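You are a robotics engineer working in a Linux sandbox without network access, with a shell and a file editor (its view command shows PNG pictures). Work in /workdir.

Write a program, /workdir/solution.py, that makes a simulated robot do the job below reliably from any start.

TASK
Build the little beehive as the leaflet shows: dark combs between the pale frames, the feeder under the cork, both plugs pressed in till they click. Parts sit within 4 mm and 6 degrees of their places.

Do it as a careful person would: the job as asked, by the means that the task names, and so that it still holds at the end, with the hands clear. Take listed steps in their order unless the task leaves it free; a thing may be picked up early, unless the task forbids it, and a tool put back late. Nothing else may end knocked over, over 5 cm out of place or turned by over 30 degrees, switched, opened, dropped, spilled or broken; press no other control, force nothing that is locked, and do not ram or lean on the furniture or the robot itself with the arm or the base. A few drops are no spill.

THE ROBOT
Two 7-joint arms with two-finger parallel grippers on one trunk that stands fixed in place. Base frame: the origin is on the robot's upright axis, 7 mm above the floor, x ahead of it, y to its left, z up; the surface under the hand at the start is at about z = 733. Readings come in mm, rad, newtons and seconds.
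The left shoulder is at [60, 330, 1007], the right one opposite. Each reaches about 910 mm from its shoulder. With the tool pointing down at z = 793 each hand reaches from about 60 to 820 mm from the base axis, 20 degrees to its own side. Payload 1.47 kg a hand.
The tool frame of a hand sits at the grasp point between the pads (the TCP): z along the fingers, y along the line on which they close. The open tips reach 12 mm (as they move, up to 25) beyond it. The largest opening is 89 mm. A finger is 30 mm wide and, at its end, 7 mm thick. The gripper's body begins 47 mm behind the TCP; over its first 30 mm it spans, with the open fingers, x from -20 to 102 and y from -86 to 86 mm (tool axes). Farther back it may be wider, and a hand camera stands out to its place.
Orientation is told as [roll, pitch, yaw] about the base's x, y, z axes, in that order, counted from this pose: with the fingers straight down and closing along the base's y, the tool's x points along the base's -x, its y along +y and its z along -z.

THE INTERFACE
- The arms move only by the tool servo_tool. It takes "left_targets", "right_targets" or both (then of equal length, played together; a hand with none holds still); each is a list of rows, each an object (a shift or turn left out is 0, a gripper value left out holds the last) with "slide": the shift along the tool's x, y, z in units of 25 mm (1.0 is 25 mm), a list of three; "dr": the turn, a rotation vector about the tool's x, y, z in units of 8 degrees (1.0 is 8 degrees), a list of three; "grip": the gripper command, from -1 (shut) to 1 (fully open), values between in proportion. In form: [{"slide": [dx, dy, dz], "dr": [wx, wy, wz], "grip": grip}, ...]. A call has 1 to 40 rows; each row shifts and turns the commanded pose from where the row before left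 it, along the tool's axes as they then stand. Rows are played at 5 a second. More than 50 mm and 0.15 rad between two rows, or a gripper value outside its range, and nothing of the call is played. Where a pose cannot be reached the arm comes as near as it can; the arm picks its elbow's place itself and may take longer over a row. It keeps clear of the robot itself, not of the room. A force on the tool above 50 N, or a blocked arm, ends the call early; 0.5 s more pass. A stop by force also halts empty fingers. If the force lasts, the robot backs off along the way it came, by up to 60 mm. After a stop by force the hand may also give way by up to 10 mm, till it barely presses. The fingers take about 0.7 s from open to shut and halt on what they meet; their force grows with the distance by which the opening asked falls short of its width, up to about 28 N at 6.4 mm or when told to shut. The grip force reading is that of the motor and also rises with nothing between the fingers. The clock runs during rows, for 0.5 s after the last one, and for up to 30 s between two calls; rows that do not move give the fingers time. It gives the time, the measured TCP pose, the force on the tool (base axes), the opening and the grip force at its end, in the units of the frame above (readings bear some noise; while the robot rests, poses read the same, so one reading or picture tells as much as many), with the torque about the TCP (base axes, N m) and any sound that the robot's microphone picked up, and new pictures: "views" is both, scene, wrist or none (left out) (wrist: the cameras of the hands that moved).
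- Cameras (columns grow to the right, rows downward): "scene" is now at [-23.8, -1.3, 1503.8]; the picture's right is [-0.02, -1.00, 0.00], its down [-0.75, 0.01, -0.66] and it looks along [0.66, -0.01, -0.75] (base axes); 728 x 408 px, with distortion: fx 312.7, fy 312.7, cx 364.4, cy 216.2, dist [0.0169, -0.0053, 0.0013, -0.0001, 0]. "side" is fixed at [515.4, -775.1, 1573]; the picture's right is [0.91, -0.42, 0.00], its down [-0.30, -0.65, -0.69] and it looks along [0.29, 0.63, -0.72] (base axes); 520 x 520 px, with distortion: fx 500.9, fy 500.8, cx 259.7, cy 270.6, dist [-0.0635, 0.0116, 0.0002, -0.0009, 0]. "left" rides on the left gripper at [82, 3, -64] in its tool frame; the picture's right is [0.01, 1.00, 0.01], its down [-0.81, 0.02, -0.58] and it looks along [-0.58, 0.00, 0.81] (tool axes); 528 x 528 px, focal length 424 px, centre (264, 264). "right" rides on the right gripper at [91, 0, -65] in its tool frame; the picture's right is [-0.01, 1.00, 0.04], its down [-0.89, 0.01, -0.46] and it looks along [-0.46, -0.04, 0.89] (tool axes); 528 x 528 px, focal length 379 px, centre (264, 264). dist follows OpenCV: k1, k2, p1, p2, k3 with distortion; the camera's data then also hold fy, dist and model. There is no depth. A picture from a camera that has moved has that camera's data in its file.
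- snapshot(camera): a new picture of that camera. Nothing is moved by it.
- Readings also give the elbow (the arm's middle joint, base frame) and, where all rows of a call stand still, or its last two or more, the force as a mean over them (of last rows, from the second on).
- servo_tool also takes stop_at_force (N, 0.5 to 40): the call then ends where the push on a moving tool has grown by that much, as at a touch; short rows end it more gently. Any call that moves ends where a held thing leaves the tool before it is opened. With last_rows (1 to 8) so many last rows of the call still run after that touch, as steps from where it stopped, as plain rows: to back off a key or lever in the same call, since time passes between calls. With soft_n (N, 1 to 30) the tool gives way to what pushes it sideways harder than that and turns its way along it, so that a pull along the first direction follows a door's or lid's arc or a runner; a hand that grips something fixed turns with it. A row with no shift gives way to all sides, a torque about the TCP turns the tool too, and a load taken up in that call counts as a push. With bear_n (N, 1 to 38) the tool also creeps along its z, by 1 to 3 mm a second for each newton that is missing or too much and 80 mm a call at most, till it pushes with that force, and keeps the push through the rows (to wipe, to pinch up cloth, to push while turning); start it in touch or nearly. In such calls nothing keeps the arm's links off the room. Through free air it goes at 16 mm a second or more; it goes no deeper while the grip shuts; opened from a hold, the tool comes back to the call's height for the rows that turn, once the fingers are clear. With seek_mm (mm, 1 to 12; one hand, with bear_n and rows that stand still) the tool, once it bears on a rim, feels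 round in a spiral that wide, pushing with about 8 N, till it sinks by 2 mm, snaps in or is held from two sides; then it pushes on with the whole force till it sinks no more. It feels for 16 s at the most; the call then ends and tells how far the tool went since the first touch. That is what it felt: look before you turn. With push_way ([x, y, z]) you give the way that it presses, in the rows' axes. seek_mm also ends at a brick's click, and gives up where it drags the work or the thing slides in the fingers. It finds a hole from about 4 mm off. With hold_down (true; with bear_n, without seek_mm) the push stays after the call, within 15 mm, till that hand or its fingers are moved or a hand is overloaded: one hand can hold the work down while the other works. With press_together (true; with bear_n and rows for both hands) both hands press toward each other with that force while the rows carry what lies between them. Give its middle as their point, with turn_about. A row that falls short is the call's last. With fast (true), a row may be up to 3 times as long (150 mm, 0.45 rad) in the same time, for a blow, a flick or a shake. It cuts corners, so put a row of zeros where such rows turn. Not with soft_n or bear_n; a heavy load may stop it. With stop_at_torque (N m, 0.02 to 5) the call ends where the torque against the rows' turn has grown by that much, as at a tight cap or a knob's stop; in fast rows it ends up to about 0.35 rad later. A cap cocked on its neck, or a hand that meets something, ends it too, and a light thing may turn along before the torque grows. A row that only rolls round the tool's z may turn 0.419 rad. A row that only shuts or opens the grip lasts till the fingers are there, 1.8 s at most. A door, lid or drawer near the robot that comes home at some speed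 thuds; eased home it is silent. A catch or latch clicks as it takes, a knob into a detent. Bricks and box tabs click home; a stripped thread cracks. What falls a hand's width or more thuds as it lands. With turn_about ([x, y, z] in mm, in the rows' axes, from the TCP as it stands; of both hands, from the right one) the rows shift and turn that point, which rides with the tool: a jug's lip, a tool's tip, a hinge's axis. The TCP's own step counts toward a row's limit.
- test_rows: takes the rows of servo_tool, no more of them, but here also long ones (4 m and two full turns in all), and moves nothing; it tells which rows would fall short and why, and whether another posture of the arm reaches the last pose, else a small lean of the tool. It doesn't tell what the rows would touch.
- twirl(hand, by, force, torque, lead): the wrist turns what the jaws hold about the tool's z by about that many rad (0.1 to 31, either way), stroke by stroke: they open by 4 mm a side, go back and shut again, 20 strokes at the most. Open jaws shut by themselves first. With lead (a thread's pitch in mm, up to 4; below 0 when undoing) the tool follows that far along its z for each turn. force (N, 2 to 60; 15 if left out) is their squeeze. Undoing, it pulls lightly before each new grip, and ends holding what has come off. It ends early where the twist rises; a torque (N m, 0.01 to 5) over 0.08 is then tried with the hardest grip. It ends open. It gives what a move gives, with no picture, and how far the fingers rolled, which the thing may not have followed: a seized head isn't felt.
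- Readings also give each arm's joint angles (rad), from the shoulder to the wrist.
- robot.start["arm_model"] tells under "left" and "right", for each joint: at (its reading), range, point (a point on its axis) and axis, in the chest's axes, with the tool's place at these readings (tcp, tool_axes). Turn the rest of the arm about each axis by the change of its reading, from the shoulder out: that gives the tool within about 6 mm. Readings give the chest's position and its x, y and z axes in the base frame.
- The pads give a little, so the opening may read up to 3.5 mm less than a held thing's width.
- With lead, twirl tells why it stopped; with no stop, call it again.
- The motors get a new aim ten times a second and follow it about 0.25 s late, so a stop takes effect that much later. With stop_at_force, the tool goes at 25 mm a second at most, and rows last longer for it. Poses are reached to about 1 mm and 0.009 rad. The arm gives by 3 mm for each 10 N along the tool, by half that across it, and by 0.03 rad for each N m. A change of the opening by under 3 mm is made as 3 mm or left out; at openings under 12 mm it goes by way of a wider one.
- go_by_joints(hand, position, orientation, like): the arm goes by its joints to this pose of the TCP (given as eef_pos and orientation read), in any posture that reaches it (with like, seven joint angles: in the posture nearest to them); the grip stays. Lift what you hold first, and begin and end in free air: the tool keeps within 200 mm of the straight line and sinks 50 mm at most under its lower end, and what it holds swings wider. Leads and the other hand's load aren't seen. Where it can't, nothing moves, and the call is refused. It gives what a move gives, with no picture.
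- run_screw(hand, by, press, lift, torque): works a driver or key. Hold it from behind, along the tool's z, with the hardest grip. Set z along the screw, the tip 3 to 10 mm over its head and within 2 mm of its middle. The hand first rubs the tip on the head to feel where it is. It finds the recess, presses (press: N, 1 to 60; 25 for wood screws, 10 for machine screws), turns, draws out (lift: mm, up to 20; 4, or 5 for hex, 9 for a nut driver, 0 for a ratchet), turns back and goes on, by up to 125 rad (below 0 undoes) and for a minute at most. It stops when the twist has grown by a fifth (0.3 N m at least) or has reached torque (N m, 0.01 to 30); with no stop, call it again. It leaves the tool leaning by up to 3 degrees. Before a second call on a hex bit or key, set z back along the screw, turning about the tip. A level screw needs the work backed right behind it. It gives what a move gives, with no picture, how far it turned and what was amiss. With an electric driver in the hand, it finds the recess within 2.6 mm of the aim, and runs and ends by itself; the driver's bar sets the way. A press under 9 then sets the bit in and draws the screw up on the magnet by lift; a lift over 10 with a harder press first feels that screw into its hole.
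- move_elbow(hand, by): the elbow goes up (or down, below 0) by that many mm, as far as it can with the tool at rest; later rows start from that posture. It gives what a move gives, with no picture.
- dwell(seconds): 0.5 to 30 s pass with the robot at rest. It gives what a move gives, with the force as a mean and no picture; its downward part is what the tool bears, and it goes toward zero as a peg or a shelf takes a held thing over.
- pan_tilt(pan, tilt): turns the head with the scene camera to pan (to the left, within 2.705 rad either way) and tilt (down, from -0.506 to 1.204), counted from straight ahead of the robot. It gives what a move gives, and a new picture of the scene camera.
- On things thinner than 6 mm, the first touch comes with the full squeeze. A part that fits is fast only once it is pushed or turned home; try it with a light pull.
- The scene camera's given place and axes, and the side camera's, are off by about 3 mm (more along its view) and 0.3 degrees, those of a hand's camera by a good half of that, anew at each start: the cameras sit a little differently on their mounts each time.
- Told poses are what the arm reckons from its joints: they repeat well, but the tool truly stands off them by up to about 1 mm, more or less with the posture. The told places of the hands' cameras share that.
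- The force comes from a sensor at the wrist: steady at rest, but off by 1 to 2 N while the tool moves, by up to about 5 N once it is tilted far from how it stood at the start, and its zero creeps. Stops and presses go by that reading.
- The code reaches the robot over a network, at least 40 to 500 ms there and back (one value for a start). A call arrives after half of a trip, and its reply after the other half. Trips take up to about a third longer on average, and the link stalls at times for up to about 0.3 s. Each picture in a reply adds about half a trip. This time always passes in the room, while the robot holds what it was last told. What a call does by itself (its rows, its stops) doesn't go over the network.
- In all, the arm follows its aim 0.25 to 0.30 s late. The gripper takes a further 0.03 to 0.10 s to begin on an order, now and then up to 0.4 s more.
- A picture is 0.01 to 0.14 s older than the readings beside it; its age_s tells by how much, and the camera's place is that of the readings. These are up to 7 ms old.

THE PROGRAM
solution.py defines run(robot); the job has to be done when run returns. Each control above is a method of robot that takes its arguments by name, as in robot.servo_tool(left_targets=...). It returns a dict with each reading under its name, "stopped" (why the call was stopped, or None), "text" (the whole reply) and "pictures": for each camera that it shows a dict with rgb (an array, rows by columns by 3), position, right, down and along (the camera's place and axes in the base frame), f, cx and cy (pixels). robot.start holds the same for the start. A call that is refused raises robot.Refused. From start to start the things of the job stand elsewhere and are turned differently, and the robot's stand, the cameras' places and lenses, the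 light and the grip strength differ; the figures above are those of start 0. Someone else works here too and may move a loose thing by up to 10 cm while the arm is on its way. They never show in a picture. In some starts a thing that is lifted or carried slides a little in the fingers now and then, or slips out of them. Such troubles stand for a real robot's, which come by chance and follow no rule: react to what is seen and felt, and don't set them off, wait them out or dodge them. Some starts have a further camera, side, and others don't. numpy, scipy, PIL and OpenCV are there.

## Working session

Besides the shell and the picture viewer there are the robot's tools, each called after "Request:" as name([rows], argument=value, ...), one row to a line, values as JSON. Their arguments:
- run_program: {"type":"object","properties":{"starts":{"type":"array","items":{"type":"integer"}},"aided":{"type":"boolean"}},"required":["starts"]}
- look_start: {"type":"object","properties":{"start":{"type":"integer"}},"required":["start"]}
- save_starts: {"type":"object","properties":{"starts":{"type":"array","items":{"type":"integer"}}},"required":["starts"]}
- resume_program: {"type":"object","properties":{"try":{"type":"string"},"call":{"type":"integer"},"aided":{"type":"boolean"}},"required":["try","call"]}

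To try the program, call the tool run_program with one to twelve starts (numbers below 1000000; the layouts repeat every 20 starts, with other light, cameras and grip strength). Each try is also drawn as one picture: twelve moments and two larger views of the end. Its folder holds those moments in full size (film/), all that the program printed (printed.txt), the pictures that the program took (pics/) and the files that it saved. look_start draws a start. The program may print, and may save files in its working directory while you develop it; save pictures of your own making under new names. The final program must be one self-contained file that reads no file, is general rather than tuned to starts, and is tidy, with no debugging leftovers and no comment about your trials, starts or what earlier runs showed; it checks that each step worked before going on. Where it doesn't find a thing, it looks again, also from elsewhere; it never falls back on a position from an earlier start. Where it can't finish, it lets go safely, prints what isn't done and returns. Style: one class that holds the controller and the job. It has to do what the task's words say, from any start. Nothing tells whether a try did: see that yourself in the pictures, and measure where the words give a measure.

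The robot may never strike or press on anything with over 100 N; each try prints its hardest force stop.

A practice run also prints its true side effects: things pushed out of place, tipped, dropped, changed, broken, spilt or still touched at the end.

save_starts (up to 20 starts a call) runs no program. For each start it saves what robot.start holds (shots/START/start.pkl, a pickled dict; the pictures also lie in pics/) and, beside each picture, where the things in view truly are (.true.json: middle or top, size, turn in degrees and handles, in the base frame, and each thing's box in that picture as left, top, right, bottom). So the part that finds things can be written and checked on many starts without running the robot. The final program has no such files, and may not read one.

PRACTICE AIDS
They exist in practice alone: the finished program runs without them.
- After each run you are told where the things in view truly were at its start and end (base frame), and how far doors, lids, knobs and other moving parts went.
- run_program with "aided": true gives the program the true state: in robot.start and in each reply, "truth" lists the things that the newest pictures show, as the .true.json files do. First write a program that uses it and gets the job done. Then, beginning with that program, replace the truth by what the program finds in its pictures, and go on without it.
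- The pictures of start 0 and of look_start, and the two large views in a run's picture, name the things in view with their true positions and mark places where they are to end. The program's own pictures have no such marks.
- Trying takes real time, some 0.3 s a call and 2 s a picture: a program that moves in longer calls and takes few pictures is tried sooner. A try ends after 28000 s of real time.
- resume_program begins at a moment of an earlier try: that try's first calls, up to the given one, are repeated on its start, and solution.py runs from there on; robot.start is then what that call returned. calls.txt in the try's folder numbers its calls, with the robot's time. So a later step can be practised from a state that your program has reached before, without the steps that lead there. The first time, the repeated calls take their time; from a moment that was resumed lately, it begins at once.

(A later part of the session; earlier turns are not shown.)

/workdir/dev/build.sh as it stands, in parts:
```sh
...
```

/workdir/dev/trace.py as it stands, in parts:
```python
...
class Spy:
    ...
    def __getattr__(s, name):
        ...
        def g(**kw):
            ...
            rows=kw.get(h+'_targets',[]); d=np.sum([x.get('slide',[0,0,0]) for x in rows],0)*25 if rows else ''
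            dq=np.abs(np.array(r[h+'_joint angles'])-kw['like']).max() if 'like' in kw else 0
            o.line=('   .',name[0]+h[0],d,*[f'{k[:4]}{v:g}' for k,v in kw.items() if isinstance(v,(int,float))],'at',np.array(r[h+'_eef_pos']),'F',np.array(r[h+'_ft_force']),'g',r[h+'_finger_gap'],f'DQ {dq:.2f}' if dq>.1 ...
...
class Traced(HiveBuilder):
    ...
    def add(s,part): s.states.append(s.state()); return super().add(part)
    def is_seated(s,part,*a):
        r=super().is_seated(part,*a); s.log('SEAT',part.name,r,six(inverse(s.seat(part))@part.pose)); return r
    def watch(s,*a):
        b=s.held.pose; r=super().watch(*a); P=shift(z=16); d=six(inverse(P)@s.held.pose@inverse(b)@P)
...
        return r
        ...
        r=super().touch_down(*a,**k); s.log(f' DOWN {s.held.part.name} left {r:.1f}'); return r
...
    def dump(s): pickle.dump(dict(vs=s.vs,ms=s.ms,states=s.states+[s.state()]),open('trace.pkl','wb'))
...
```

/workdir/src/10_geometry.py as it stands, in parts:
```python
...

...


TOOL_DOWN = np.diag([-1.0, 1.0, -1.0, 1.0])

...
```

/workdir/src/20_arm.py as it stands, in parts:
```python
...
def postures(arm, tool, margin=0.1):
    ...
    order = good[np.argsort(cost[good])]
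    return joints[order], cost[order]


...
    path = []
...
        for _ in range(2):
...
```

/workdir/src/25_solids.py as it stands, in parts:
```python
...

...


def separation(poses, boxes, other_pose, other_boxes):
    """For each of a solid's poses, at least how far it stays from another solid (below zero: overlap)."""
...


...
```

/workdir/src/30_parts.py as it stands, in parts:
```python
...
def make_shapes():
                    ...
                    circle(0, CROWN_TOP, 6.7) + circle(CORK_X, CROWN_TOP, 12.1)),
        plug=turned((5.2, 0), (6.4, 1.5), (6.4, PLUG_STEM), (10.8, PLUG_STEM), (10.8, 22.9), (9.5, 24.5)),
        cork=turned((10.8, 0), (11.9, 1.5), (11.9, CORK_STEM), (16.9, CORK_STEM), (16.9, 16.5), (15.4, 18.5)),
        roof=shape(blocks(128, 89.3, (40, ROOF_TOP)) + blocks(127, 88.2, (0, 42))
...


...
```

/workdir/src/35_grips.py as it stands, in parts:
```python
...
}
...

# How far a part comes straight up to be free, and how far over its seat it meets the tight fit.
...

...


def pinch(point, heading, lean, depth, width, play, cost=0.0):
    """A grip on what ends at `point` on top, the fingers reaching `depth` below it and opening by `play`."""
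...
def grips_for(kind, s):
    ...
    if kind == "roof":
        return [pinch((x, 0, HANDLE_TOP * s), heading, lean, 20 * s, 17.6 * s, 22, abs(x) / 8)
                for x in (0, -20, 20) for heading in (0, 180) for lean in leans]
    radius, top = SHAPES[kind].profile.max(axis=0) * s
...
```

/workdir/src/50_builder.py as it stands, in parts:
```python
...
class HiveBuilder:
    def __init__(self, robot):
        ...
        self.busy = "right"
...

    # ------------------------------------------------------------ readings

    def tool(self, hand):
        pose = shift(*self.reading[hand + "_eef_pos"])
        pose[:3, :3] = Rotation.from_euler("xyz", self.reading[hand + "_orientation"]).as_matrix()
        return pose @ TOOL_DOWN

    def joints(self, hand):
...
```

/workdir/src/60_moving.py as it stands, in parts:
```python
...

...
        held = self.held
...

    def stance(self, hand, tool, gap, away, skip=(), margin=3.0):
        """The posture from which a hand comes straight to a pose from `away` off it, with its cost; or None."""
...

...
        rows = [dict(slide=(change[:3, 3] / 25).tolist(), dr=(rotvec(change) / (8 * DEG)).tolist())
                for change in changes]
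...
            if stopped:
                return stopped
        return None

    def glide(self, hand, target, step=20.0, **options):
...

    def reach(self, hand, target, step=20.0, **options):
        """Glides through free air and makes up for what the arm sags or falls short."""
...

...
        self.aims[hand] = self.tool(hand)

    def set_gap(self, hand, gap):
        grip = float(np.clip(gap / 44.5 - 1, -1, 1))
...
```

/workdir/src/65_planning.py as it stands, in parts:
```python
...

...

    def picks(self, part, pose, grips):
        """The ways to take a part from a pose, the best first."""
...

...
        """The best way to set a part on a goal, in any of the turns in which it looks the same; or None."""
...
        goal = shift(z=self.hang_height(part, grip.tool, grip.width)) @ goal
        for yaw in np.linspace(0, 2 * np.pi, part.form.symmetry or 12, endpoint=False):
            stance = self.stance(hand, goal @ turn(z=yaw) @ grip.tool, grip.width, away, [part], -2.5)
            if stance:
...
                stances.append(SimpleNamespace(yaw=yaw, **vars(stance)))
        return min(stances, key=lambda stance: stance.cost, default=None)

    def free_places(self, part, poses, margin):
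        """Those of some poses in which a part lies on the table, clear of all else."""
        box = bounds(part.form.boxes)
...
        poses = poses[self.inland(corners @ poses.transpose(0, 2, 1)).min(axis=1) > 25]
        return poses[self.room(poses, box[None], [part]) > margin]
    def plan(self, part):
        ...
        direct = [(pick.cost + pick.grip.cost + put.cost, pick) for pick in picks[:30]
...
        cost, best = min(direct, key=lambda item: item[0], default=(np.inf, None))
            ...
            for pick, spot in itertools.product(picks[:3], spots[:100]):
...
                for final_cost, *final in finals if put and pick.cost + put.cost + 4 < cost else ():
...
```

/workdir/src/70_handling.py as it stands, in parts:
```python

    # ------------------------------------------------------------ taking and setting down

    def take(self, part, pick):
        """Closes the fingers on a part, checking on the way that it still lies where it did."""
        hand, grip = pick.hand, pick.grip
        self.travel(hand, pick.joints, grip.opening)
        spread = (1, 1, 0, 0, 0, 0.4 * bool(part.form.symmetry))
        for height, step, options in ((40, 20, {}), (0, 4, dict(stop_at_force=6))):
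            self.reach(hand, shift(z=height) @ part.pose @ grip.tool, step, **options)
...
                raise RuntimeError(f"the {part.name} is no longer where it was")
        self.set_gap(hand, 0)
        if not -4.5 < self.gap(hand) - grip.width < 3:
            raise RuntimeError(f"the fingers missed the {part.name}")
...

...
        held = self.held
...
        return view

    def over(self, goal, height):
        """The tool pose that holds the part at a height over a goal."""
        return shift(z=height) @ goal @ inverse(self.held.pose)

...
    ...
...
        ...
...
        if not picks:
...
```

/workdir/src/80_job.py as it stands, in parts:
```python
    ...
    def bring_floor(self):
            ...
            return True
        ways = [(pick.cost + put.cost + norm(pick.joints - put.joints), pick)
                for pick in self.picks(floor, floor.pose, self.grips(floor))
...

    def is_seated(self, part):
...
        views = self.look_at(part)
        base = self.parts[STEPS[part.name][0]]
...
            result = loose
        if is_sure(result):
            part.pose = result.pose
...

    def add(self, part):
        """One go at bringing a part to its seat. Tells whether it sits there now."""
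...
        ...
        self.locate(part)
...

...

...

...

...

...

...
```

View /workdir/v/a.png

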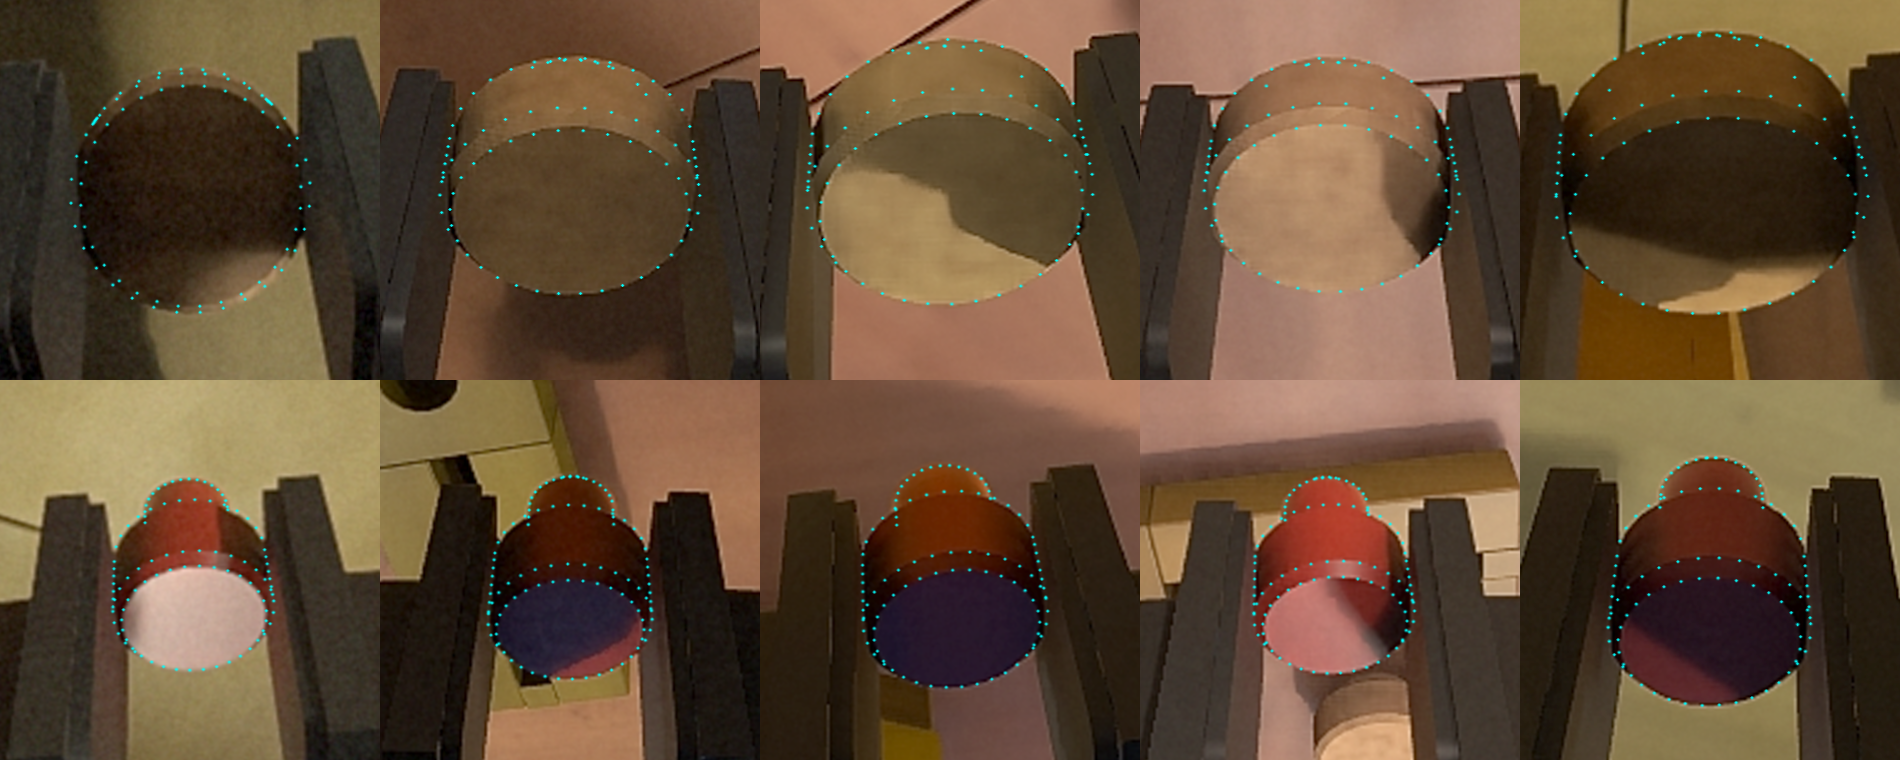

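```bash
cd /workdir/dev && cat > e3.py <<'E'
from ed import *
sub('(10.9, PLUG_STEM), (10.9, 23), (9.7, 24.6))','(10.8, PLUG_STEM), (10.8, 22.9), (9.5, 24.5))')
sub('(17, CORK_STEM), (17, 16.3), (15.4, 18.5))','(16.9, CORK_STEM), (16.9, 16.5), (15.4, 18.5))')
sub('''    return joints[order], cost[order]

''','''    return joints[order], cost[order]


def follow(arm, joints, tools):
    """The postures in which an arm passes through tool poses by the least change of its joints."""
    path = []
    for tool in tools:
        for _ in range(2):
            poses = forward(arm, joints + 1e-4 * np.eye(8, 7, -1))[0]
            errors = np.c_[(tool - poses)[:, :3, 3] / 300,
                           Rotation.from_matrix((tool @ inverse(poses))[:, :3, :3]).as_rotvec()]
            slopes = (errors[0] - errors[1:]) / 1e-4
            joints = joints + slopes @ np.linalg.solve(slopes.T @ slopes + 1e-3 * np.eye(6), errors[0])
        path.append(joints)
    return np.array(path)
''')
sub('''FRAMES = ("pale", "dark", "feeder")
''','''FRAMES, PLUGS = ("pale", "dark", "feeder"), ("plug", "cork")
''')
sub('''def pinch(point,''','''def search_pattern(kind):
    """The shifts at which a part is tried on its seat, as far apart as its play there allows."""
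    steps = dict(body=(1.5, 2.5), slide=(1.3, 0.9), roof=(2.5, 2.5), **dict.fromkeys(FRAMES, (3.0, 1.2)))
    grid = np.multiply(list(itertools.product(range(-3, 4), repeat=2)), steps.get(kind, (1.0, 1.0)))
    return [np.eye(4)] + [shift(*point) for point in sorted(grid, key=norm)[:21]]


def pinch(point,''')
sub('''        return ([pinch((x, 0, HANDLE_TOP * s), heading, lean, 20 * s, 17.6 * s, 22, abs(x) / 8)
                 for x in (0, -20, 20) for heading in (0, 180) for lean in leans]
                + [pinch((0, 0, HANDLE_TOP * s), heading, lean, 19 * s, 86 * s, 89 - 86 * s, 3)
                   for heading in (-90, 90) for lean in leans if 86 * s < 86.5])''',
'''        return [pinch((x, 0, HANDLE_TOP * s), heading, lean, 20 * s, 17.6 * s, 22, abs(x) / 8)
                for x in (0, -20, 20) for heading in (0, 180) for lean in leans]''')
func('glide','''
    def sweep(self, hand, poses, **options):
        """Moves the tool through poses, one a row. Gives why it stopped early, if it did."""
        changes = inverse([self.aims[hand], *poses[:-1]]) @ poses
        rows = [dict(slide=(change[:3, 3] / 25).tolist(), dr=(rotvec(change) / (8 * DEG)).tolist())
                for change in changes]
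        for first in range(0, len(rows), 40):
            stopped = self.servo(hand, rows[first:first + 40], poses[:first + 40][-1], **options)
            if stopped:
                return stopped
        return None

    def glide(self, hand, target, step=20.0, **options):
        """Moves the tool on a straight line, by `step` mm a row."""
        return self.sweep(hand, steps_between(self.aims[hand], target, step), **options)
''')
sub('''TOOL_DOWN = np.diag''','''def steps_between(first, second, step):
    length, angle = apart(first, second)
    count = int(np.ceil(max(length / step, angle / min(0.11, 0.015 * step), 0.1)))
    return [between(first, second, (k + 1) / count) for k in range(count)]


TOOL_DOWN = np.diag''')
sub('''    def set_gap(self, hand, gap):''','''    def bear(self, hand, force, poses=None, **options):
        """Presses straight down, while going through some poses or else giving way to all sides."""
        if poses is None:
            poses, options = [self.aims[hand]] * 12, dict(options, soft_n=2)
        self.sweep(hand, poses, bear_n=force, push_way=(-self.aims[hand][2, :3]).tolist(), **options)
        self.aims[hand] = self.tool(hand)

    def set_gap(self, hand, gap):''')
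sub('''    def stance(self, hand, tool,''','''    def low_path(self, goal):
        """Tool poses that carry the held part to a posture steadily and no higher than needed; or None."""
        held = self.held
        arm, joints = self.arms[held.hand], self.joints(held.hand)
        start, (middle, end) = self.aims[held.hand], forward(arm, [(joints + goal) / 2, goal])[0]
        halfway = between(start, end, 0.5)
        if apart(halfway, middle)[1] > np.pi / 2:
            halfway[:2, :3] *= -1
        moving = ((np.eye(4), gripper_boxes(held.width, self.mounts[held.hand][:3, 3])),
                  (held.pose, bounds(held.part.form.boxes)[None]))
        levels, found = min(start[2, 3], end[2, 3]) + np.arange(0, 330, 15), []
        for bow in (0, 1, 2):
            via = shift(*bow * (middle - halfway)[:2, 3]) @ halfway
            path = np.array([start, *steps_between(start, via, 26), *steps_between(via, end, 26)])
            ladder = np.repeat([path], len(levels), axis=0)
            ladder[..., 2, 3] = levels[:, None]
            room = np.min([self.room(ladder.reshape(-1, 4, 4) @ pose, boxes, [held.part]) for pose, boxes in moving], 0)
            tight = room.reshape(len(levels), -1) < 22
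            heights = np.max(np.where(tight, levels[:, None] + 15, levels[0]), axis=0)
            heights[[0, -1]] = path[[0, -1], 2, 3]
            order = np.arange(len(path))
            path[:, 2, 3] = np.max(heights - 18 * np.abs(order - order[:, None]), axis=1)
            path = [*steps_between(start, path[0], 20), *path[1:], *steps_between(path[-1], end, 20)]
            angles = follow(arm, joints, path)
            if (np.all(np.abs(angles - arm.limits.mean(axis=1)) < np.ptp(arm.limits, axis=1) / 2 - 0.08)
                    and np.abs(np.diff(angles, axis=0)).max() < 0.3
                    and np.abs(forward(arm, angles)[0] - path).max() < 2
                    and self.clearance(held.hand, angles, held.width, load=held).min() > 3):
                found.append((np.sum(heights - levels[0] + 100), path))
        return min(found, key=lambda item: item[0], default=(0, None))[1]

    def stance(self, hand, tool,''')
func('put','''
    def put(self, part, hand, grip, goal, joints=None):
        """The best way to set a part on a goal, in any of the turns in which it looks the same; or None."""
        stances, away = [], goal[:3, :3] @ [0, -30 * (part.kind == "slide"), 0] + [0, 0, RISE[part.kind]]
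        goal = shift(z=self.hang_height(part, grip.tool, grip.width)) @ goal
        for yaw in np.linspace(0, 2 * np.pi, part.form.symmetry or 12, endpoint=False):
            stance = self.stance(hand, goal @ turn(z=yaw) @ grip.tool, grip.width, away, [part], -2.5)
            if stance:
                stance.cost += 0 if joints is None else 0.25 * norm(stance.joints - joints)
                stances.append(SimpleNamespace(yaw=yaw, **vars(stance)))
        return min(stances, key=lambda stance: stance.cost, default=None)
''')
sub('if (put := self.put(part, pick.hand, pick.grip, seat))]','if (put := self.put(part, pick.hand, pick.grip, seat, pick.joints))]')
sub('put = pick.cost + 4 < cost and self.put(part, pick.hand, pick.grip, spot)','put = pick.cost + 4 < cost and self.put(part, pick.hand, pick.grip, spot, pick.joints)')
sub('''        if not picks:
            raise RuntimeError(f"no hand can take the {part.name}")
''','''        if not picks:
            return None, None
''')
sub('''        if choice[0] is None:
            raise RuntimeError(f"no way was found to bring the {part.name} to the hive")
''','')
sub('''[(pick.cost + put.cost + norm(pick.joints - put.joints), pick)''','''[(pick.cost + put.cost + norm(pick.joints - put.joints), pick)''')
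open('/workdir/src/70_handling.py','w').write('''
    # ------------------------------------------------------------ taking and setting down

    def take(self, part, pick):
        """Closes the fingers on a part, checking on the way that it still lies where it did."""
        hand, grip = pick.hand, pick.grip
        self.travel(hand, pick.joints, grip.opening)
        spread = (1, 1, 0, 0, 0, 0.4 * bool(part.form.symmetry))
        for height, step, options in ((40, 20, {}), (0, 4, dict(stop_at_force=6))):
            self.reach(hand, shift(z=height) @ part.pose @ grip.tool, step, **options)
            result = self.match(part, [self.picture(hand)], part.pose, spread)
            if not is_sure(result, 0) or apart(result.pose, part.pose)[0] > 3.5:
                raise RuntimeError(f"the {part.name} is no longer where it was")
        self.set_gap(hand, 0)
        if not -4.5 < self.gap(hand) - grip.width < 3:
            raise RuntimeError(f"the fingers missed the {part.name}")
        tool = self.tool(hand)
        along = (inverse(tool) @ result.pose @ grip.tool)[:3, 3] * [1, 0, 1]
        guess = tool @ shift(*along) @ inverse(grip.tool)
        result = self.match(part, [self.picture(hand)], guess, (0.6, 0.6, 0, 0.3, 0.3, 0.3), shift(*tool[:3, 3]))
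        self.held = SimpleNamespace(part=part, hand=hand, grip=grip, width=self.gap(hand), origin=part.pose,
                                    pose=inverse(tool) @ (result.pose if is_sure(result, 0.1) else guess))

    def watch(self):
        """Measures how the held part sits in the fingers, in which it may have slid down or swung round."""
        held = self.held
        view = self.picture(held.hand)
        closing = view.tool[:2, 1]
        pads = flat(*apply(view.tool, [0, 0, tip_of(held.width) - 8]), np.arctan2(-closing[0], closing[1]))
        results = [self.match(held.part, [view], view.tool @ held.pose, spread, pads) for spread in
                   ((0.2, 0.2, 0, 0.7, 0.7, 0.3), (0.2, 0.2, 6, 1.5, 5, 0.3), (5, 1, 5, 2, 9, 1))]
        result = results[np.argmax([result.quality for result in results] - np.array([0, 0.05, 0.16]))]
        if is_sure(result, 0.05):
            held.pose = inverse(view.tool) @ result.pose
        held.part.pose = view.tool @ held.pose
        return view

    def over(self, goal, height):
        """The tool pose that holds the part at a height over a goal."""
        return shift(z=height) @ goal @ inverse(self.held.pose)

    def lift(self, height):
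        hand = self.held.hand
        start = self.aims[hand]
        self.sweep(hand, [shift(z=z) @ start for z in (3, 7, *np.linspace(13, height, int(height / 14) + 1))])
        self.watch()

    def carry(self, goal):
        """Brings the held part over a goal."""
        held = self.held
        put = self.put(held.part, held.hand, SimpleNamespace(tool=inverse(held.pose), width=held.width), goal,
                       self.joints(held.hand))
        if put is None:
            raise RuntimeError(f"the {held.part.name} sits badly in the fingers")
        held.pose = held.pose @ turn(z=-put.yaw)
        path = self.low_path(put.joints)
        if path is None:
            self.travel(held.hand, put.joints)
        elif self.sweep(held.hand, path):
            raise RuntimeError("the arm was stopped on its way")
        self.watch()

    def touch_down(self, goal, short=-3.0):
        """Lowers the held part on a goal till it bears, or to `short` over it. Gives the height that is left."""
        hand = self.held.hand
        self.glide(hand, self.over(goal, short), 1.5, stop_at_force=5)
        return self.tool(hand)[2, 3] - self.over(goal, 0)[2, 3]

    def release(self):
        """Opens the fingers as far as there is room, and draws them up."""
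        held, self.held = self.held, None
        tool = self.tool(held.hand)
        held.part.pose = tool @ held.pose
        gaps = np.arange(held.width + 3.5, held.grip.opening + 0.1)
        free = [gap for gap in gaps if self.room(tool[None], finger_boxes(gap), [held.part])[0] > 1]
        self.set_gap(held.hand, max(free, default=held.width + 3.5 + 6 * (held.part.kind not in FRAMES)))
        self.glide(held.hand, shift(z=15) @ self.aims[held.hand], 3)
        self.glide(held.hand, shift(z=10) @ self.aims[held.hand] @ shift(z=-35))

    def set_down(self, spot):
        self.carry(spot)
        self.reach(self.held.hand, self.over(spot, 8), 5, stop_at_force=6)
        self.touch_down(spot)
        self.release()

    def aim_at_seat(self):
        """Brings the held part down to just over its seat, checking that the hive still stands there."""
        part, hand = self.held.part, self.held.hand
        base, entry = self.parts[STEPS[part.name][0]], ENTRY[part.kind] * self.scale
        off_wall = part.kind == "slide"
        self.reach(hand, self.over(self.seat(part) @ shift(y=-30 * off_wall), RISE[part.kind]), 10)
        self.reach(hand, self.over(self.seat(part) @ shift(y=-5 * off_wall), entry + 10), 5, stop_at_force=6)
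        result = self.match(base, [self.watch()], base.pose, (0.7, 0.7, 0, 0, 0, 0.2))
        if result.pieces > 60 and result.quality < 0.25:
            raise RuntimeError(f"the {base.name} is no longer where it was")
        if result.pieces > 60 and is_sure(result, 0.3):
            self.shift_part(base, result.pose)

    def insert(self):
        """Lowers the held part into its seat, feeling round for it if it lands on a rim."""
        held, part, hand = self.held, self.held.part, self.held.hand
        entry = ENTRY[part.kind] * self.scale
        for offset in search_pattern(part.kind):
            goal = self.seat(part) @ offset
            short, enough = dict(plug=(3, entry - 3), cork=(4, entry + 3)).get(part.kind, (-3, min(0.5 * entry, 5)))
            if part.kind in FRAMES:
                short = self.hang_height(part, inverse(held.pose), held.width)
                enough = max(short, 0) + 4.5
            if part.kind == "slide":
                goals = np.array([goal @ turn(x=lean * DEG) for lean in (1, 2, 3, 4, 5)])
                room = self.room(goals @ inverse(held.pose), finger_boxes(held.width), [part])
                goal = goals[np.argmax(np.minimum(room, 1))]
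            self.reach(hand, self.over(goal, entry + 3), 3)
            if self.touch_down(goal, short) < enough:
                return
            self.glide(hand, self.over(goal, entry + 7), 4)
            self.watch()
        raise RuntimeError(f"the {part.name} did not go into its seat")

    # ------------------------------------------------------------ work with the finger tips

    def touch_top(self, part, pick):
        """Brings the shut fingers down on a part."""
        self.travel(pick.hand, pick.joints, 0)
        tool = part.pose @ pick.grip.tool
        self.reach(pick.hand, shift(z=8) @ tool, 10)
        if not self.glide(pick.hand, shift(z=-12) @ tool, 2, stop_at_force=5):
            raise RuntimeError(f"the fingers missed the {part.name}")

    def press_home(self, part):
        """Presses on a plug that stands in its hole."""
        picks = self.picks(part, part.pose, self.touches(part))
        if not picks:
            raise RuntimeError(f"no hand can press the {part.name}")
        self.touch_top(part, picks[0])
        self.bear(picks[0].hand, 20, hold_down=True)
        self.bear(picks[0].hand, 38, hold_down=True)
        self.glide(picks[0].hand, shift(z=45) @ self.aims[picks[0].hand])

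    def draw_near(self, part):
        """Slides a part that no hand can take over the table to where there is more reach and room."""
        box = bounds(part.form.boxes)[None]
        least = min(8, self.room(part.pose[None], box, [part])[0] - 0.5)
        for pick in self.picks(part, part.pose, self.touches(part))[:8]:
            goals = np.array([shift(far * np.cos(angle), far * np.sin(angle)) @ part.pose
                              for far in range(40, 201, 20) for angle in np.arange(24) * np.pi / 12])
            goals = self.free_places(part, goals, 10)
            stretch = norm(goals[:, :2, 3] - self.arms[pick.hand].shoulder[:2])
            costs = (np.maximum(np.abs(stretch - 540), 110) + 0.2 * norm((goals - part.pose)[:, :2, 3])
                     - self.room(goals, box, [part]))
            for goal in goals[np.argsort(costs)]:
                path = np.array(steps_between(part.pose, goal, 7))
                if (self.room(path, box, [part]).min() > least and self.picks(part, goal, [(pick.hand, pick.grip)])
                        and self.picks(part, path[len(path) // 2], [(pick.hand, pick.grip)])):
                    self.touch_top(part, pick)
                    self.bear(pick.hand, 10, [self.aims[pick.hand]] * 4
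                              + list(path @ inverse(part.pose) @ self.aims[pick.hand]))
                    self.glide(pick.hand, shift(z=45) @ self.aims[pick.hand])
                    part.pose = goal
                    return
        raise RuntimeError(f"no hand can get at the {part.name}")
''')
sub('''    def picks(self, part, pose, grips):''','''    def touches(self, part):
        """The ways to set the shut fingers on the middle of a part, as it lies now."""
        corners = apply(part.pose, corners_of(part.form.boxes))
        point = (*corners.mean(axis=0)[:2], corners[:, 2].max())
        touches = [pinch(point, heading, lean, 0, 0, 0, lean / 10)
                   for heading in range(0, 360, 30) for lean in (0, 20, 35, 50, 62)]
        for touch in touches:
            touch.tool = inverse(part.pose) @ touch.tool
        return list(itertools.product(HANDS, touches))

    def picks(self, part, pose, grips):''')
sub('''def separation(poses,''','''def corners_of(boxes):
    return np.array(list(itertools.product(*bounds(boxes).T)))


def separation(poses,''')
sub('''        corners = np.array([(*corner, 1) for corner in itertools.product(*box.T)])
''','''        corners = np.insert(corners_of(part.form.boxes), 3, 1, axis=1)
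''')
func('is_seated','''
    def is_seated(self, part):
        """Looks whether a part sits in its seat."""
        views = self.look_at(part)
        base = self.parts[STEPS[part.name][0]]
        if not self.track(base, views, (2, 2, 0, 0, 0, 0.7)) and part.kind != "roof":
            self.locate(base)
        seat, turning = self.seat(part), 0.7 * bool(part.form.symmetry)
        result = self.match(part, views, seat, (1.5, 1.5, 0, 0, 0, turning))
        loose = self.match(part, views, shift(z=2) @ seat, (1.5, 1.5, 4, 2, 2, turning))
        corners = corners_of(part.form.boxes)
        raised = (apply(loose.pose, corners) - apply(seat, corners))[:, 2].max() > min(4, 0.5 * ENTRY[part.kind])
        if raised and loose.quality > result.quality + 0.08:
            result = loose
        if is_sure(result):
            part.pose = result.pose
        return is_sure(result) and result is not loose and apart(result.pose, seat)[0] < 3.4
''')
func('add','''
    def add(self, part):
        """One go at bringing a part to its seat. Tells whether it sits there now."""
        if self.troubled:
            self.locate(self.parts[STEPS[part.name][0]])
        self.locate(part)
        if part.kind not in PLUGS or not self.is_in_hole(part):
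            pick, spot = self.plan(part)
            if pick is None:
                self.draw_near(part)
                return False
            self.take(part, pick)
            self.lift(RISE[part.kind])
            if spot is not None:
                self.set_down(spot)
                return False
            self.carry(self.seat(part))
            self.aim_at_seat()
            self.clicked = False
            self.insert()
            if part.kind in PLUGS:
                self.bear(pick.hand, 22, hold_down=True)
            self.release()
        if part.kind in PLUGS:
            self.press_home(part)
        return self.is_seated(part) and (self.clicked or part.kind not in PLUGS)

    def is_in_hole(self, part):
        x, y, z = (part.pose - self.seat(part))[:3, 3]
        return np.hypot(x, y) < 4 and z < ENTRY[part.kind] * self.scale - 2
''')
sub('''        for _ in range(tries):
            try:
                if step():
                    return True
            except (RuntimeError, self.robot.Refused) as setback:
                print("Setback:", setback)
                self.back_off()''','''        self.troubled = False
        for _ in range(tries):
            try:
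                if self.troubled:
                    self.back_off()
                if step():
                    return True
            except (RuntimeError, self.robot.Refused) as setback:
                self.report(setback)''')
sub('''    def persist(self, step, tries):''','''    def report(self, setback):
        print("Setback:", setback)
        self.troubled = True

    def persist(self, step, tries):''')
sub('''        self.clicked = False

''','''        self.clicked = self.troubled = False

''')
sub('''        if self.busy:
            self.park(self.busy)
        missing''','''        self.persist(self.stand_clear, 4)
        missing''')
sub('''    def build(self):''','''    def stand_clear(self):
        self.back_off()
        if self.busy:
            self.park(self.busy)
        return True

    def build(self):''')
sub('self.parts[name]), 4):','self.parts[name]), 5):')
sub('''    def back_off(s):
        s.log('SETBACK',traceback.format_exc().strip().split('\\n')[-1]); return super().back_off()''','''    def report(s,e):
        s.log('SETBACK',e); return super().report(e)
    def low_path(s,goal):
        t=time.time(); p=super().low_path(goal); h=s.held.hand
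        s.pred=p and follow(s.arms[h],s.joints(h),p)[-1]
        s.log(' PATH',*((len(p),f'top {max(x[2,3] for x in p)-max(p[0][2,3],p[-1][2,3]):.0f}',f'dq {abs(s.pred-goal).max():.2f}') if p else ('NOPATH',)),f'{time.time()-t:.1f}s'); return p
    def carry(s,goal):
        super().carry(goal)
        if s.pred is not None: s.log(' PRED',(s.joints(s.held.hand)-s.pred)*10)''')
sub('''if norm(d)>2.5 or not r: s.log('SLID' if r else 'BLIND',s.held.part.name,d)''','''if norm(d)>2.5 or b is s.held.pose: s.log('BLIND' if b is s.held.pose else 'SLID',s.held.part.name,d)''')
E
python3 e3.py && cd .. && sh dev/build.sh dev/trace.py && cat > dev/t2.py <<'E'
from L import *
for s in sys.argv[1:]:
    R=Run(s); out=[]
    for k,st in enumerate(R.states[:-1]):
        name=[n for n in STEPS if n not in st['built']][0]
        if k and st['built']==R.states[k-1]['built']: continue
        b=R.builder(k); p=b.parts[name]; t=time.time(); pick,spot=b.plan(p)
        if not pick: out.append(name+':NONE'); continue
        h=pick.hand; b.reading=dict(b.reading); b.reading[h+'_joint angles']=pick.joints; b.aims={h:forward(b.arms[h],pick.joints)[0][0]}
        put=b.put(p,h,pick.grip,b.seat(p) if spot is None else spot,pick.joints)
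        b.held=SimpleNamespace(part=p,hand=h,grip=pick.grip,width=pick.grip.width,pose=inverse(pick.grip.tool)@turn(z=-put.yaw)); t1=time.time()
        P=b.low_path(put.joints)
        out.append(f"{name[:2]}{'*'*(spot is not None)}:"+(f"{len(P)}/{max(x[2,3] for x in P)-max(P[0][2,3],P[-1][2,3]):.0f}/{abs(follow(b.arms[h],pick.joints,P)[-1]-put.joints).max():.1f}" if P else 'NOPATH')+f"({t1-t:.0f},{time.time()-t1:.0f}s)")
    print(s,*out,flush=True)
E
cd dev; python3 t2.py 016_start{2,6,8,11,13}
```

```text
016_start2 bo:31/69/0.7(0,0s) sl:25/85/0.5(0,0s) pa:20/0/0.7(0,0s) da:18/0/0.4(0,0s) da:16/0/0.3(0,0s) da:12/0/0.1(0,0s) pa:12/0/0.3(0,0s) fe:12/0/0.3(0,0s) cr:19/0/0.0(0,0s) pl:14/0/0.2(2,0s) co*:17/14/0.1(22,0s)
016_start6 bo:27/83/1.1(0,0s) sl:16/0/0.2(0,0s) pa:14/7/0.2(0,0s) da:16/7/1.0(0,0s) da:18/7/0.5(0,0s) da:12/7/0.1(0,0s) pa:20/7/0.3(0,0s) fe:16/11/0.1(0,0s) cr:31/1/0.2(0,0s) pl:18/8/0.0(2,0s) co:18/0/0.4(2,0s) ro:24/10/0.4(0,0s)
016_start8 bo*:35/72/0.7(1,0s) sl:25/83/0.5(0,0s) pa:24/7/0.4(0,0s) da:20/7/0.3(0,0s) da:16/7/0.4(0,0s) da:20/7/0.4(0,0s) pa:16/7/0.3(0,0s) fe:14/12/0.2(0,0s) cr:20/0/0.6(0,0s) pl:15/0/0.1(2,0s) co:14/0/0.1(2,0s) roof:NONE
016_start11 bo:NOPATH(0,0s) sl:16/84/0.1(0,0s) pa:15/7/0.9(0,0s) da:17/7/0.5(0,0s) da:20/7/0.4(0,0s) da:14/7/0.1(0,0s) pa:22/7/0.4(0,0s) fe:16/12/0.1(0,0s) cr:26/0/0.9(0,0s) pl:14/0/0.2(2,0s) co:11/0/0.1(2,0s) roof:NONE
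016_start13 bo:33/68/0.6(0,0s) sl:12/0/0.1(0,0s) pa:12/7/0.0(0,0s) da:12/7/0.6(0,0s) da:18/7/0.5(0,0s) da:18/7/0.2(0,0s) pa:22/7/0.3(0,0s) fe:18/12/0.3(0,0s) cr:22/1/0.1(0,0s) pl:14/7/0.2(2,0s) co:14/0/0.0(2,0s) ro:24/10/0.8(0,0s)
```

Request:
run_program(starts=[12,15,16,17,18,19,5,8], aided=true)

```text
start 12: the program ran to its end; ended at 708 s after 449 calls; force stops 0; side effects: none; picture: runs/024_start12/film.png
truly, at the start (base frame, mm): hive floor middle [563.0, 53.0, 747.0], turned 93.0 degrees; yellow hive body middle [874.0, -286.0, 791.0], turned 62.0 degrees; pale wax frame middle [645.0, -368.0, 797.0], turned -92.0 degrees; dark comb frame middle [652.0, -140.0, 797.0], turned -92.0 degrees; dark comb frame middle [647.0, -323.0, 797.0], turned -92.0 degrees; dark comb frame middle [648.0, -277.0, 797.0], turned -92.0 degrees; pale wax frame middle [650.0, -232.0, 797.0], turned -92.0 degrees; green feeder middle [651.0, -186.0, 797.0], turned -92.0 degrees; crown board middle [818.0, 50.0, 742.0], turned 71.0 degrees; blue entrance slide middle [596.0, 282.0, 761.0], turned -92.0 degrees; zinc hive roof middle [775.0, 321.0, 766.0], turned -13.0 degrees; cork bung middle [414.0, 201.0, 741.0], turned -67.0 degrees; red cell plug middle [598.0, 337.0, 746.0], turned -92.0 degrees
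truly, at the end (base frame, mm): hive floor middle [438.0, 15.0, 747.0], turned 93.0 degrees; yellow hive body middle [428.0, 15.0, 813.0], turned 93.0 degrees; pale wax frame middle [427.0, -72.0, 816.0], turned -87.0 degrees; dark comb frame middle [423.0, -3.0, 816.0], turned -87.0 degrees; dark comb frame middle [422.0, 32.0, 816.0], turned -87.0 degrees; dark comb frame middle [426.0, -37.0, 816.0], turned -87.0 degrees; pale wax frame middle [421.0, 67.0, 816.0], turned -87.0 degrees; green feeder middle [418.0, 100.0, 816.0], turned -87.0 degrees; crown board middle [423.0, 14.0, 877.0], turned 93.0 degrees; blue entrance slide middle [505.0, 18.0, 783.0], turned -87.0 degrees; zinc hive roof middle [775.0, 321.0, 766.0], turned -13.0 degrees; cork bung middle [414.0, 201.0, 741.0], turned -67.0 degrees; red cell plug middle [598.0, 337.0, 746.0], turned -92.0 degrees
Setback: the body slipped out of the fingers
Setback: the arm found no free way
Setback: the arm found no free way
Setback: the arm found no free way
Setback: the arm found no free way
Not in place: crown, plug, cork, roof
t 708 real 838 calls 430 pics 143

start 15: the program ran to its end; ended at 725 s after 459 calls; force stops 0; side effects: none; picture: runs/024_start15/film.png
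truly, at the start (base frame, mm): hive floor middle [544.0, -49.0, 761.0], turned 66.0 degrees; yellow hive body middle [861.0, -389.0, 804.0], turned 50.0 degrees; pale wax frame middle [592.0, -460.0, 810.0], turned -104.0 degrees; dark comb frame middle [645.0, -246.0, 810.0], turned -104.0 degrees; dark comb frame middle [603.0, -417.0, 810.0], turned -104.0 degrees; dark comb frame middle [614.0, -374.0, 810.0], turned -104.0 degrees; pale wax frame middle [624.0, -331.0, 810.0], turned -104.0 degrees; green feeder middle [635.0, -289.0, 810.0], turned -104.0 degrees; crown board middle [779.0, -98.0, 756.0], turned -102.0 degrees; blue entrance slide middle [679.0, 184.0, 774.0], turned -104.0 degrees; zinc hive roof middle [928.0, 288.0, 779.0], turned -78.0 degrees; cork bung middle [576.0, 139.0, 756.0], turned -136.0 degrees; red cell plug middle [633.0, 134.0, 758.0], turned -134.0 degrees
truly, at the end (base frame, mm): hive floor middle [479.0, -16.0, 761.0], turned 67.0 degrees; yellow hive body middle [469.0, -12.0, 825.0], turned 67.0 degrees; pale wax frame middle [619.0, -346.0, 857.0], turned -90.0 degrees; dark comb frame middle [445.0, -57.0, 828.0], turned -113.0 degrees; dark comb frame middle [471.0, 5.0, 828.0], turned -113.0 degrees; dark comb frame middle [457.0, -26.0, 828.0], turned -113.0 degrees; pale wax frame middle [432.0, -87.0, 828.0], turned -113.0 degrees; green feeder middle [635.0, -288.0, 810.0], turned -104.0 degrees; crown board middle [779.0, -98.0, 756.0], turned -102.0 degrees; blue entrance slide middle [538.0, -41.0, 795.0], turned -113.0 degrees; zinc hive roof middle [928.0, 288.0, 779.0], turned -78.0 degrees; cork bung middle [576.0, 139.0, 756.0], turned -136.0 degrees; red cell plug middle [633.0, 134.0, 758.0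], turned -134.0 degrees
Setback: the pale 2 slipped out of the fingers
Setback: the pale 2 was not found
Setback: the pale 2 was not found
Setback: the pale 2 was not found
Setback: the pale 2 was not found
Not in place: pale 2, feeder, crown, plug, cork, roof
t 725 real 816 calls 459 pics 186

start 16: the program ran to its end; ended at 778 s after 494 calls; force stops 0; side effects: none; picture: runs/024_start16/film.png
truly, at the start (base frame, mm): hive floor middle [634.0, -109.0, 745.0], turned 166.0 degrees; yellow hive body middle [889.0, -407.0, 788.0], turned 170.0 degrees; pale wax frame middle [622.0, -475.0, 794.0], turned -105.0 degrees; dark comb frame middle [678.0, -262.0, 794.0], turned -105.0 degrees; dark comb frame middle [633.0, -432.0, 794.0], turned -105.0 degrees; dark comb frame middle [644.0, -390.0, 794.0], turned -105.0 degrees; pale wax frame middle [655.0, -347.0, 794.0], turned -105.0 degrees; green feeder middle [667.0, -304.0, 794.0], turned -105.0 degrees; crown board middle [879.0, -128.0, 741.0], turned -109.0 degrees; blue entrance slide middle [717.0, 168.0, 759.0], turned -105.0 degrees; zinc hive roof middle [898.0, 206.0, 764.0], turned -113.0 degrees; cork bung middle [617.0, 62.0, 740.0], turned 84.0 degrees; red cell plug middle [694.0, 70.0, 743.0], turned 0.0 degrees
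truly, at the end (base frame, mm): hive floor middle [481.0, -63.0, 745.0], turned 166.0 degrees; yellow hive body middle [479.0, -73.0, 810.0], turned 166.0 degrees; pale wax frame middle [430.0, -65.0, 812.0], turned -13.0 degrees; dark comb frame middle [495.0, -81.0, 812.0], turned -14.0 degrees; dark comb frame middle [462.0, -75.0, 812.0], turned -14.0 degrees; dark comb frame middle [528.0, -91.0, 812.0], turned -14.0 degrees; pale wax frame middle [559.0, -98.0, 812.0], turned -14.0 degrees; green feeder middle [397.0, -57.0, 812.0], turned -14.0 degrees; crown board middle [879.0, -128.0, 741.0], turned -109.0 degrees; blue entrance slide middle [497.0, 0.0, 780.0], turned 166.0 degrees; zinc hive roof middle [898.0, 206.0, 764.0], turned -113.0 degrees; cork bung middle [617.0, 62.0, 740.0], turned 84.0 degrees; red cell plug middle [694.0, 70.0, 743.0], turned 0.0 degrees
Setback: the feeder did not go into its seat
Setback: the fingers missed the feeder
Setback: the feeder was not found
Setback: the fingers missed the feeder
Setback: the fingers missed the feeder
Not in place: feeder, crown, plug, cork, roof
t 778 real 947 calls 494 pics 165

start 17: the program ran to its end; ended at 201 s after 129 calls; force stops 0; side effects: none; picture: runs/024_start17/film.png
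truly, at the start (base frame, mm): hive floor middle [580.0, 70.0, 763.0], turned -84.0 degrees; yellow hive body middle [922.0, -345.0, 805.0], turned -88.0 degrees; pale wax frame middle [712.0, -377.0, 810.0], turned -93.0 degrees; dark comb frame middle [724.0, -164.0, 810.0], turned -93.0 degrees; dark comb frame middle [715.0, -335.0, 810.0], turned -93.0 degrees; dark comb frame middle [717.0, -292.0, 810.0], turned -93.0 degrees; pale wax frame middle [719.0, -249.0, 810.0], turned -93.0 degrees; green feeder middle [722.0, -207.0, 810.0], turned -93.0 degrees; crown board middle [822.0, 146.0, 758.0], turned -177.0 degrees; blue entrance slide middle [679.0, 269.0, 776.0], turned -93.0 degrees; zinc hive roof middle [885.0, 393.0, 781.0], turned 111.0 degrees; cork bung middle [719.0, 382.0, 761.0], turned -141.0 degrees; red cell plug middle [715.0, 306.0, 761.0], turned -97.0 degrees
truly, at the end (base frame, mm): hive floor middle [482.0, 2.0, 763.0], turned -84.0 degrees; yellow hive body middle [909.0, -397.0, 805.0], turned -87.0 degrees; pale wax frame middle [712.0, -377.0, 810.0], turned -93.0 degrees; dark comb frame middle [724.0, -164.0, 810.0], turned -93.0 degrees; dark comb frame middle [715.0, -335.0, 810.0], turned -93.0 degrees; dark comb frame middle [717.0, -292.0, 810.0], turned -93.0 degrees; pale wax frame middle [719.0, -249.0, 810.0], turned -93.0 degrees; green feeder middle [722.0, -207.0, 810.0], turned -93.0 degrees; crown board middle [822.0, 146.0, 758.0], turned -177.0 degrees; blue entrance slide middle [679.0, 269.0, 776.0], turned -93.0 degrees; zinc hive roof middle [885.0, 393.0, 781.0], turned 111.0 degrees; cork bung middle [719.0, 382.0, 761.0], turned -141.0 degrees; red cell plug middle [715.0, 306.0, 761.0], turned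 -97.0 degrees
Setback: the body is no longer where it was
Setback: the body is no longer where it was
Setback: the body is no longer where it was
Setback: the body is no longer where it was
Setback: the body is no longer where it was
Not in place: body, slide, pale 1, dark 1, dark 2, dark 3, pale 2, feeder, crown, plug, cork, roof
t 201 real 233 calls 129 pics 46

start 18: the program ran to its end; ended at 747 s after 492 calls; force stops 0; side effects: none; picture: runs/024_start18/film.png
truly, at the start (base frame, mm): hive floor middle [597.0, 89.0, 750.0], turned 38.0 degrees; yellow hive body middle [910.0, -223.0, 792.0], turned -70.0 degrees; pale wax frame middle [720.0, -332.0, 797.0], turned -85.0 degrees; dark comb frame middle [703.0, -118.0, 797.0], turned -85.0 degrees; dark comb frame middle [717.0, -289.0, 797.0], turned -85.0 degrees; dark comb frame middle [713.0, -246.0, 797.0], turned -85.0 degrees; pale wax frame middle [710.0, -203.0, 797.0], turned -85.0 degrees; green feeder middle [706.0, -160.0, 797.0], turned -85.0 degrees; crown board middle [810.0, 173.0, 745.0], turned -67.0 degrees; blue entrance slide middle [599.0, 305.0, 763.0], turned -85.0 degrees; zinc hive roof middle [760.0, 448.0, 768.0], turned -99.0 degrees; cork bung middle [587.0, 493.0, 745.0], turned -82.0 degrees; red cell plug middle [639.0, 289.0, 747.0], turned -38.0 degrees
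truly, at the end (base frame, mm): hive floor middle [479.0, -15.0, 750.0], turned 38.0 degrees; yellow hive body middle [473.0, -9.0, 812.0], turned 38.0 degrees; pale wax frame middle [406.0, -56.0, 815.0], turned -142.0 degrees; dark comb frame middle [482.0, 5.0, 815.0], turned -142.0 degrees; dark comb frame middle [431.0, -35.0, 815.0], turned -142.0 degrees; dark comb frame middle [457.0, -15.0, 815.0], turned -142.0 degrees; pale wax frame middle [509.0, 26.0, 815.0], turned -142.0 degrees; green feeder middle [534.0, 46.0, 815.0], turned -142.0 degrees; crown board middle [469.0, -6.0, 872.0], turned 38.0 degrees; blue entrance slide middle [519.0, -66.0, 783.0], turned -142.0 degrees; zinc hive roof middle [471.0, -4.0, 885.0], turned -142.0 degrees; cork bung middle [534.0, 45.0, 872.0], turned -134.0 degrees; red cell plug middle [469.0, -6.0, 869.0], turned -60.0 degrees
The hive is built.
t 746 real 946 calls 492 pics 157

start 19: the program ran to its end; ended at 873 s after 475 calls; force stops 0; side effects: none; picture: runs/024_start19/film.png
truly, at the start (base frame, mm): hive floor middle [419.0, 25.0, 765.0], turned 5.0 degrees; yellow hive body middle [875.0, -361.0, 809.0], turned -159.0 degrees; pale wax frame middle [599.0, -416.0, 815.0], turned -93.0 degrees; dark comb frame middle [610.0, -188.0, 815.0], turned -93.0 degrees; dark comb frame middle [601.0, -371.0, 815.0], turned -93.0 degrees; dark comb frame middle [603.0, -325.0, 815.0], turned -93.0 degrees; pale wax frame middle [606.0, -279.0, 815.0], turned -93.0 degrees; green feeder middle [608.0, -234.0, 815.0], turned -93.0 degrees; crown board middle [713.0, -29.0, 760.0], turned 117.0 degrees; blue entrance slide middle [536.0, 233.0, 779.0], turned -93.0 degrees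; zinc hive roof middle [751.0, 303.0, 783.0], turned 13.0 degrees; cork bung middle [454.0, 303.0, 759.0], turned 166.0 degrees; red cell plug middle [612.0, 175.0, 762.0], turned 91.0 degrees
truly, at the end (base frame, mm): hive floor middle [419.0, 25.0, 765.0], turned 5.0 degrees; yellow hive body middle [417.0, 35.0, 831.0], turned 5.0 degrees; pale wax frame middle [330.0, 33.0, 834.0], turned 5.0 degrees; dark comb frame middle [365.0, 36.0, 834.0], turned -175.0 degrees; dark comb frame middle [399.0, 38.0, 834.0], turned 5.0 degrees; dark comb frame middle [434.0, 41.0, 834.0], turned 5.0 degrees; pale wax frame middle [468.0, 44.0, 834.0], turned 5.0 degrees; green feeder middle [502.0, 48.0, 834.0], turned -175.0 degrees; crown board middle [416.0, 39.0, 895.0], turned 5.0 degrees; blue entrance slide middle [424.0, -42.0, 800.0], turned -175.0 degrees; zinc hive roof middle [416.0, 41.0, 909.0], turned 5.0 degrees; cork bung middle [502.0, 47.0, 894.0], turned 140.0 degrees; red cell plug middle [416.0, 39.0, 891.0], turned 36.0 degrees
Setback: the pale 2 slipped out of the fingers
The hive is built.
t 873 real 1073 calls 475 pics 156

start 5: the program ran to its end; ended at 838 s after 496 calls; force stops 1, the hardest at 50 N; side effects: none; picture: runs/024_start5/film.png
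truly, at the start (base frame, mm): hive floor middle [593.0, -29.0, 744.0], turned -164.0 degrees; yellow hive body middle [916.0, -241.0, 786.0], turned 15.0 degrees; pale wax frame middle [700.0, -357.0, 791.0], turned -83.0 degrees; dark comb frame middle [675.0, -146.0, 791.0], turned -83.0 degrees; dark comb frame middle [695.0, -315.0, 791.0], turned -83.0 degrees; dark comb frame middle [690.0, -273.0, 791.0], turned -83.0 degrees; pale wax frame middle [685.0, -231.0, 791.0], turned -83.0 degrees; green feeder middle [680.0, -188.0, 791.0], turned -83.0 degrees; crown board middle [859.0, -26.0, 740.0], turned -87.0 degrees; blue entrance slide middle [556.0, 274.0, 757.0], turned -83.0 degrees; zinc hive roof middle [752.0, 338.0, 762.0], turned 131.0 degrees; cork bung middle [420.0, 219.0, 739.0], turned -19.0 degrees; red cell plug middle [494.0, 192.0, 742.0], turned -160.0 degrees
truly, at the end (base frame, mm): hive floor middle [467.0, 16.0, 744.0], turned -163.0 degrees; yellow hive body middle [469.0, 7.0, 806.0], turned -163.0 degrees; pale wax frame middle [423.0, -12.0, 809.0], turned 17.0 degrees; dark comb frame middle [455.0, -3.0, 809.0], turned 17.0 degrees; dark comb frame middle [516.0, 17.0, 809.0], turned 17.0 degrees; dark comb frame middle [486.0, 8.0, 809.0], turned 17.0 degrees; pale wax frame middle [547.0, 27.0, 809.0], turned 17.0 degrees; green feeder middle [393.0, -21.0, 809.0], turned 18.0 degrees; crown board middle [470.0, 3.0, 865.0], turned -163.0 degrees; blue entrance slide middle [448.0, 77.0, 777.0], turned 17.0 degrees; zinc hive roof middle [471.0, 2.0, 878.0], turned 17.0 degrees; cork bung middle [393.0, -21.0, 865.0], turned -93.0 degrees; red cell plug middle [470.0, 3.0, 862.0], turned -172.0 degrees
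Setback: the feeder slipped out of the fingers
Setback: the crown slipped out of the fingers
The hive is built.
t 838 real 1015 calls 496 pics 167

start 8: the program ran to its end; ended at 927 s after 508 calls; force stops 0; side effects: none; picture: runs/024_start8/film.png
truly, at the start (base frame, mm): hive floor middle [629.0, -81.0, 754.0], turned -28.0 degrees; yellow hive body middle [897.0, -364.0, 797.0], turned 90.0 degrees; pale wax frame middle [727.0, -456.0, 803.0], turned -88.0 degrees; dark comb frame middle [721.0, -237.0, 803.0], turned -88.0 degrees; dark comb frame middle [726.0, -412.0, 803.0], turned -88.0 degrees; dark comb frame middle [725.0, -369.0, 803.0], turned -88.0 degrees; pale wax frame middle [724.0, -325.0, 803.0], turned -88.0 degrees; green feeder middle [722.0, -281.0, 803.0], turned -88.0 degrees; crown board middle [880.0, -113.0, 750.0], turned -80.0 degrees; blue entrance slide middle [640.0, 187.0, 768.0], turned -88.0 degrees; zinc hive roof middle [820.0, 271.0, 773.0], turned 67.0 degrees; cork bung middle [566.0, 168.0, 749.0], turned -18.0 degrees; red cell plug middle [656.0, 95.0, 752.0], turned 16.0 degrees
truly, at the end (base frame, mm): hive floor middle [510.0, -13.0, 754.0], turned -28.0 degrees; yellow hive body middle [514.0, -5.0, 818.0], turned -28.0 degrees; pale wax frame middle [444.0, 38.0, 821.0], turned -28.0 degrees; dark comb frame middle [531.0, -9.0, 821.0], turned -28.0 degrees; dark comb frame middle [501.0, 6.0, 821.0], turned -28.0 degrees; dark comb frame middle [472.0, 22.0, 821.0], turned -28.0 degrees; pale wax frame middle [561.0, -24.0, 821.0], turned -28.0 degrees; green feeder middle [590.0, -39.0, 821.0], turned -28.0 degrees; crown board middle [516.0, -2.0, 879.0], turned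 -28.0 degrees; blue entrance slide middle [479.0, -71.0, 789.0], turned 152.0 degrees; zinc hive roof middle [517.0, -1.0, 893.0], turned -28.0 degrees; cork bung middle [590.0, -41.0, 879.0], turned -46.0 degrees; red cell plug middle [516.0, -2.0, 876.0], turned -11.0 degrees
Setback: the roof slipped out of the fingers
The hive is built.
t 927 real 1156 calls 508 pics 164
```

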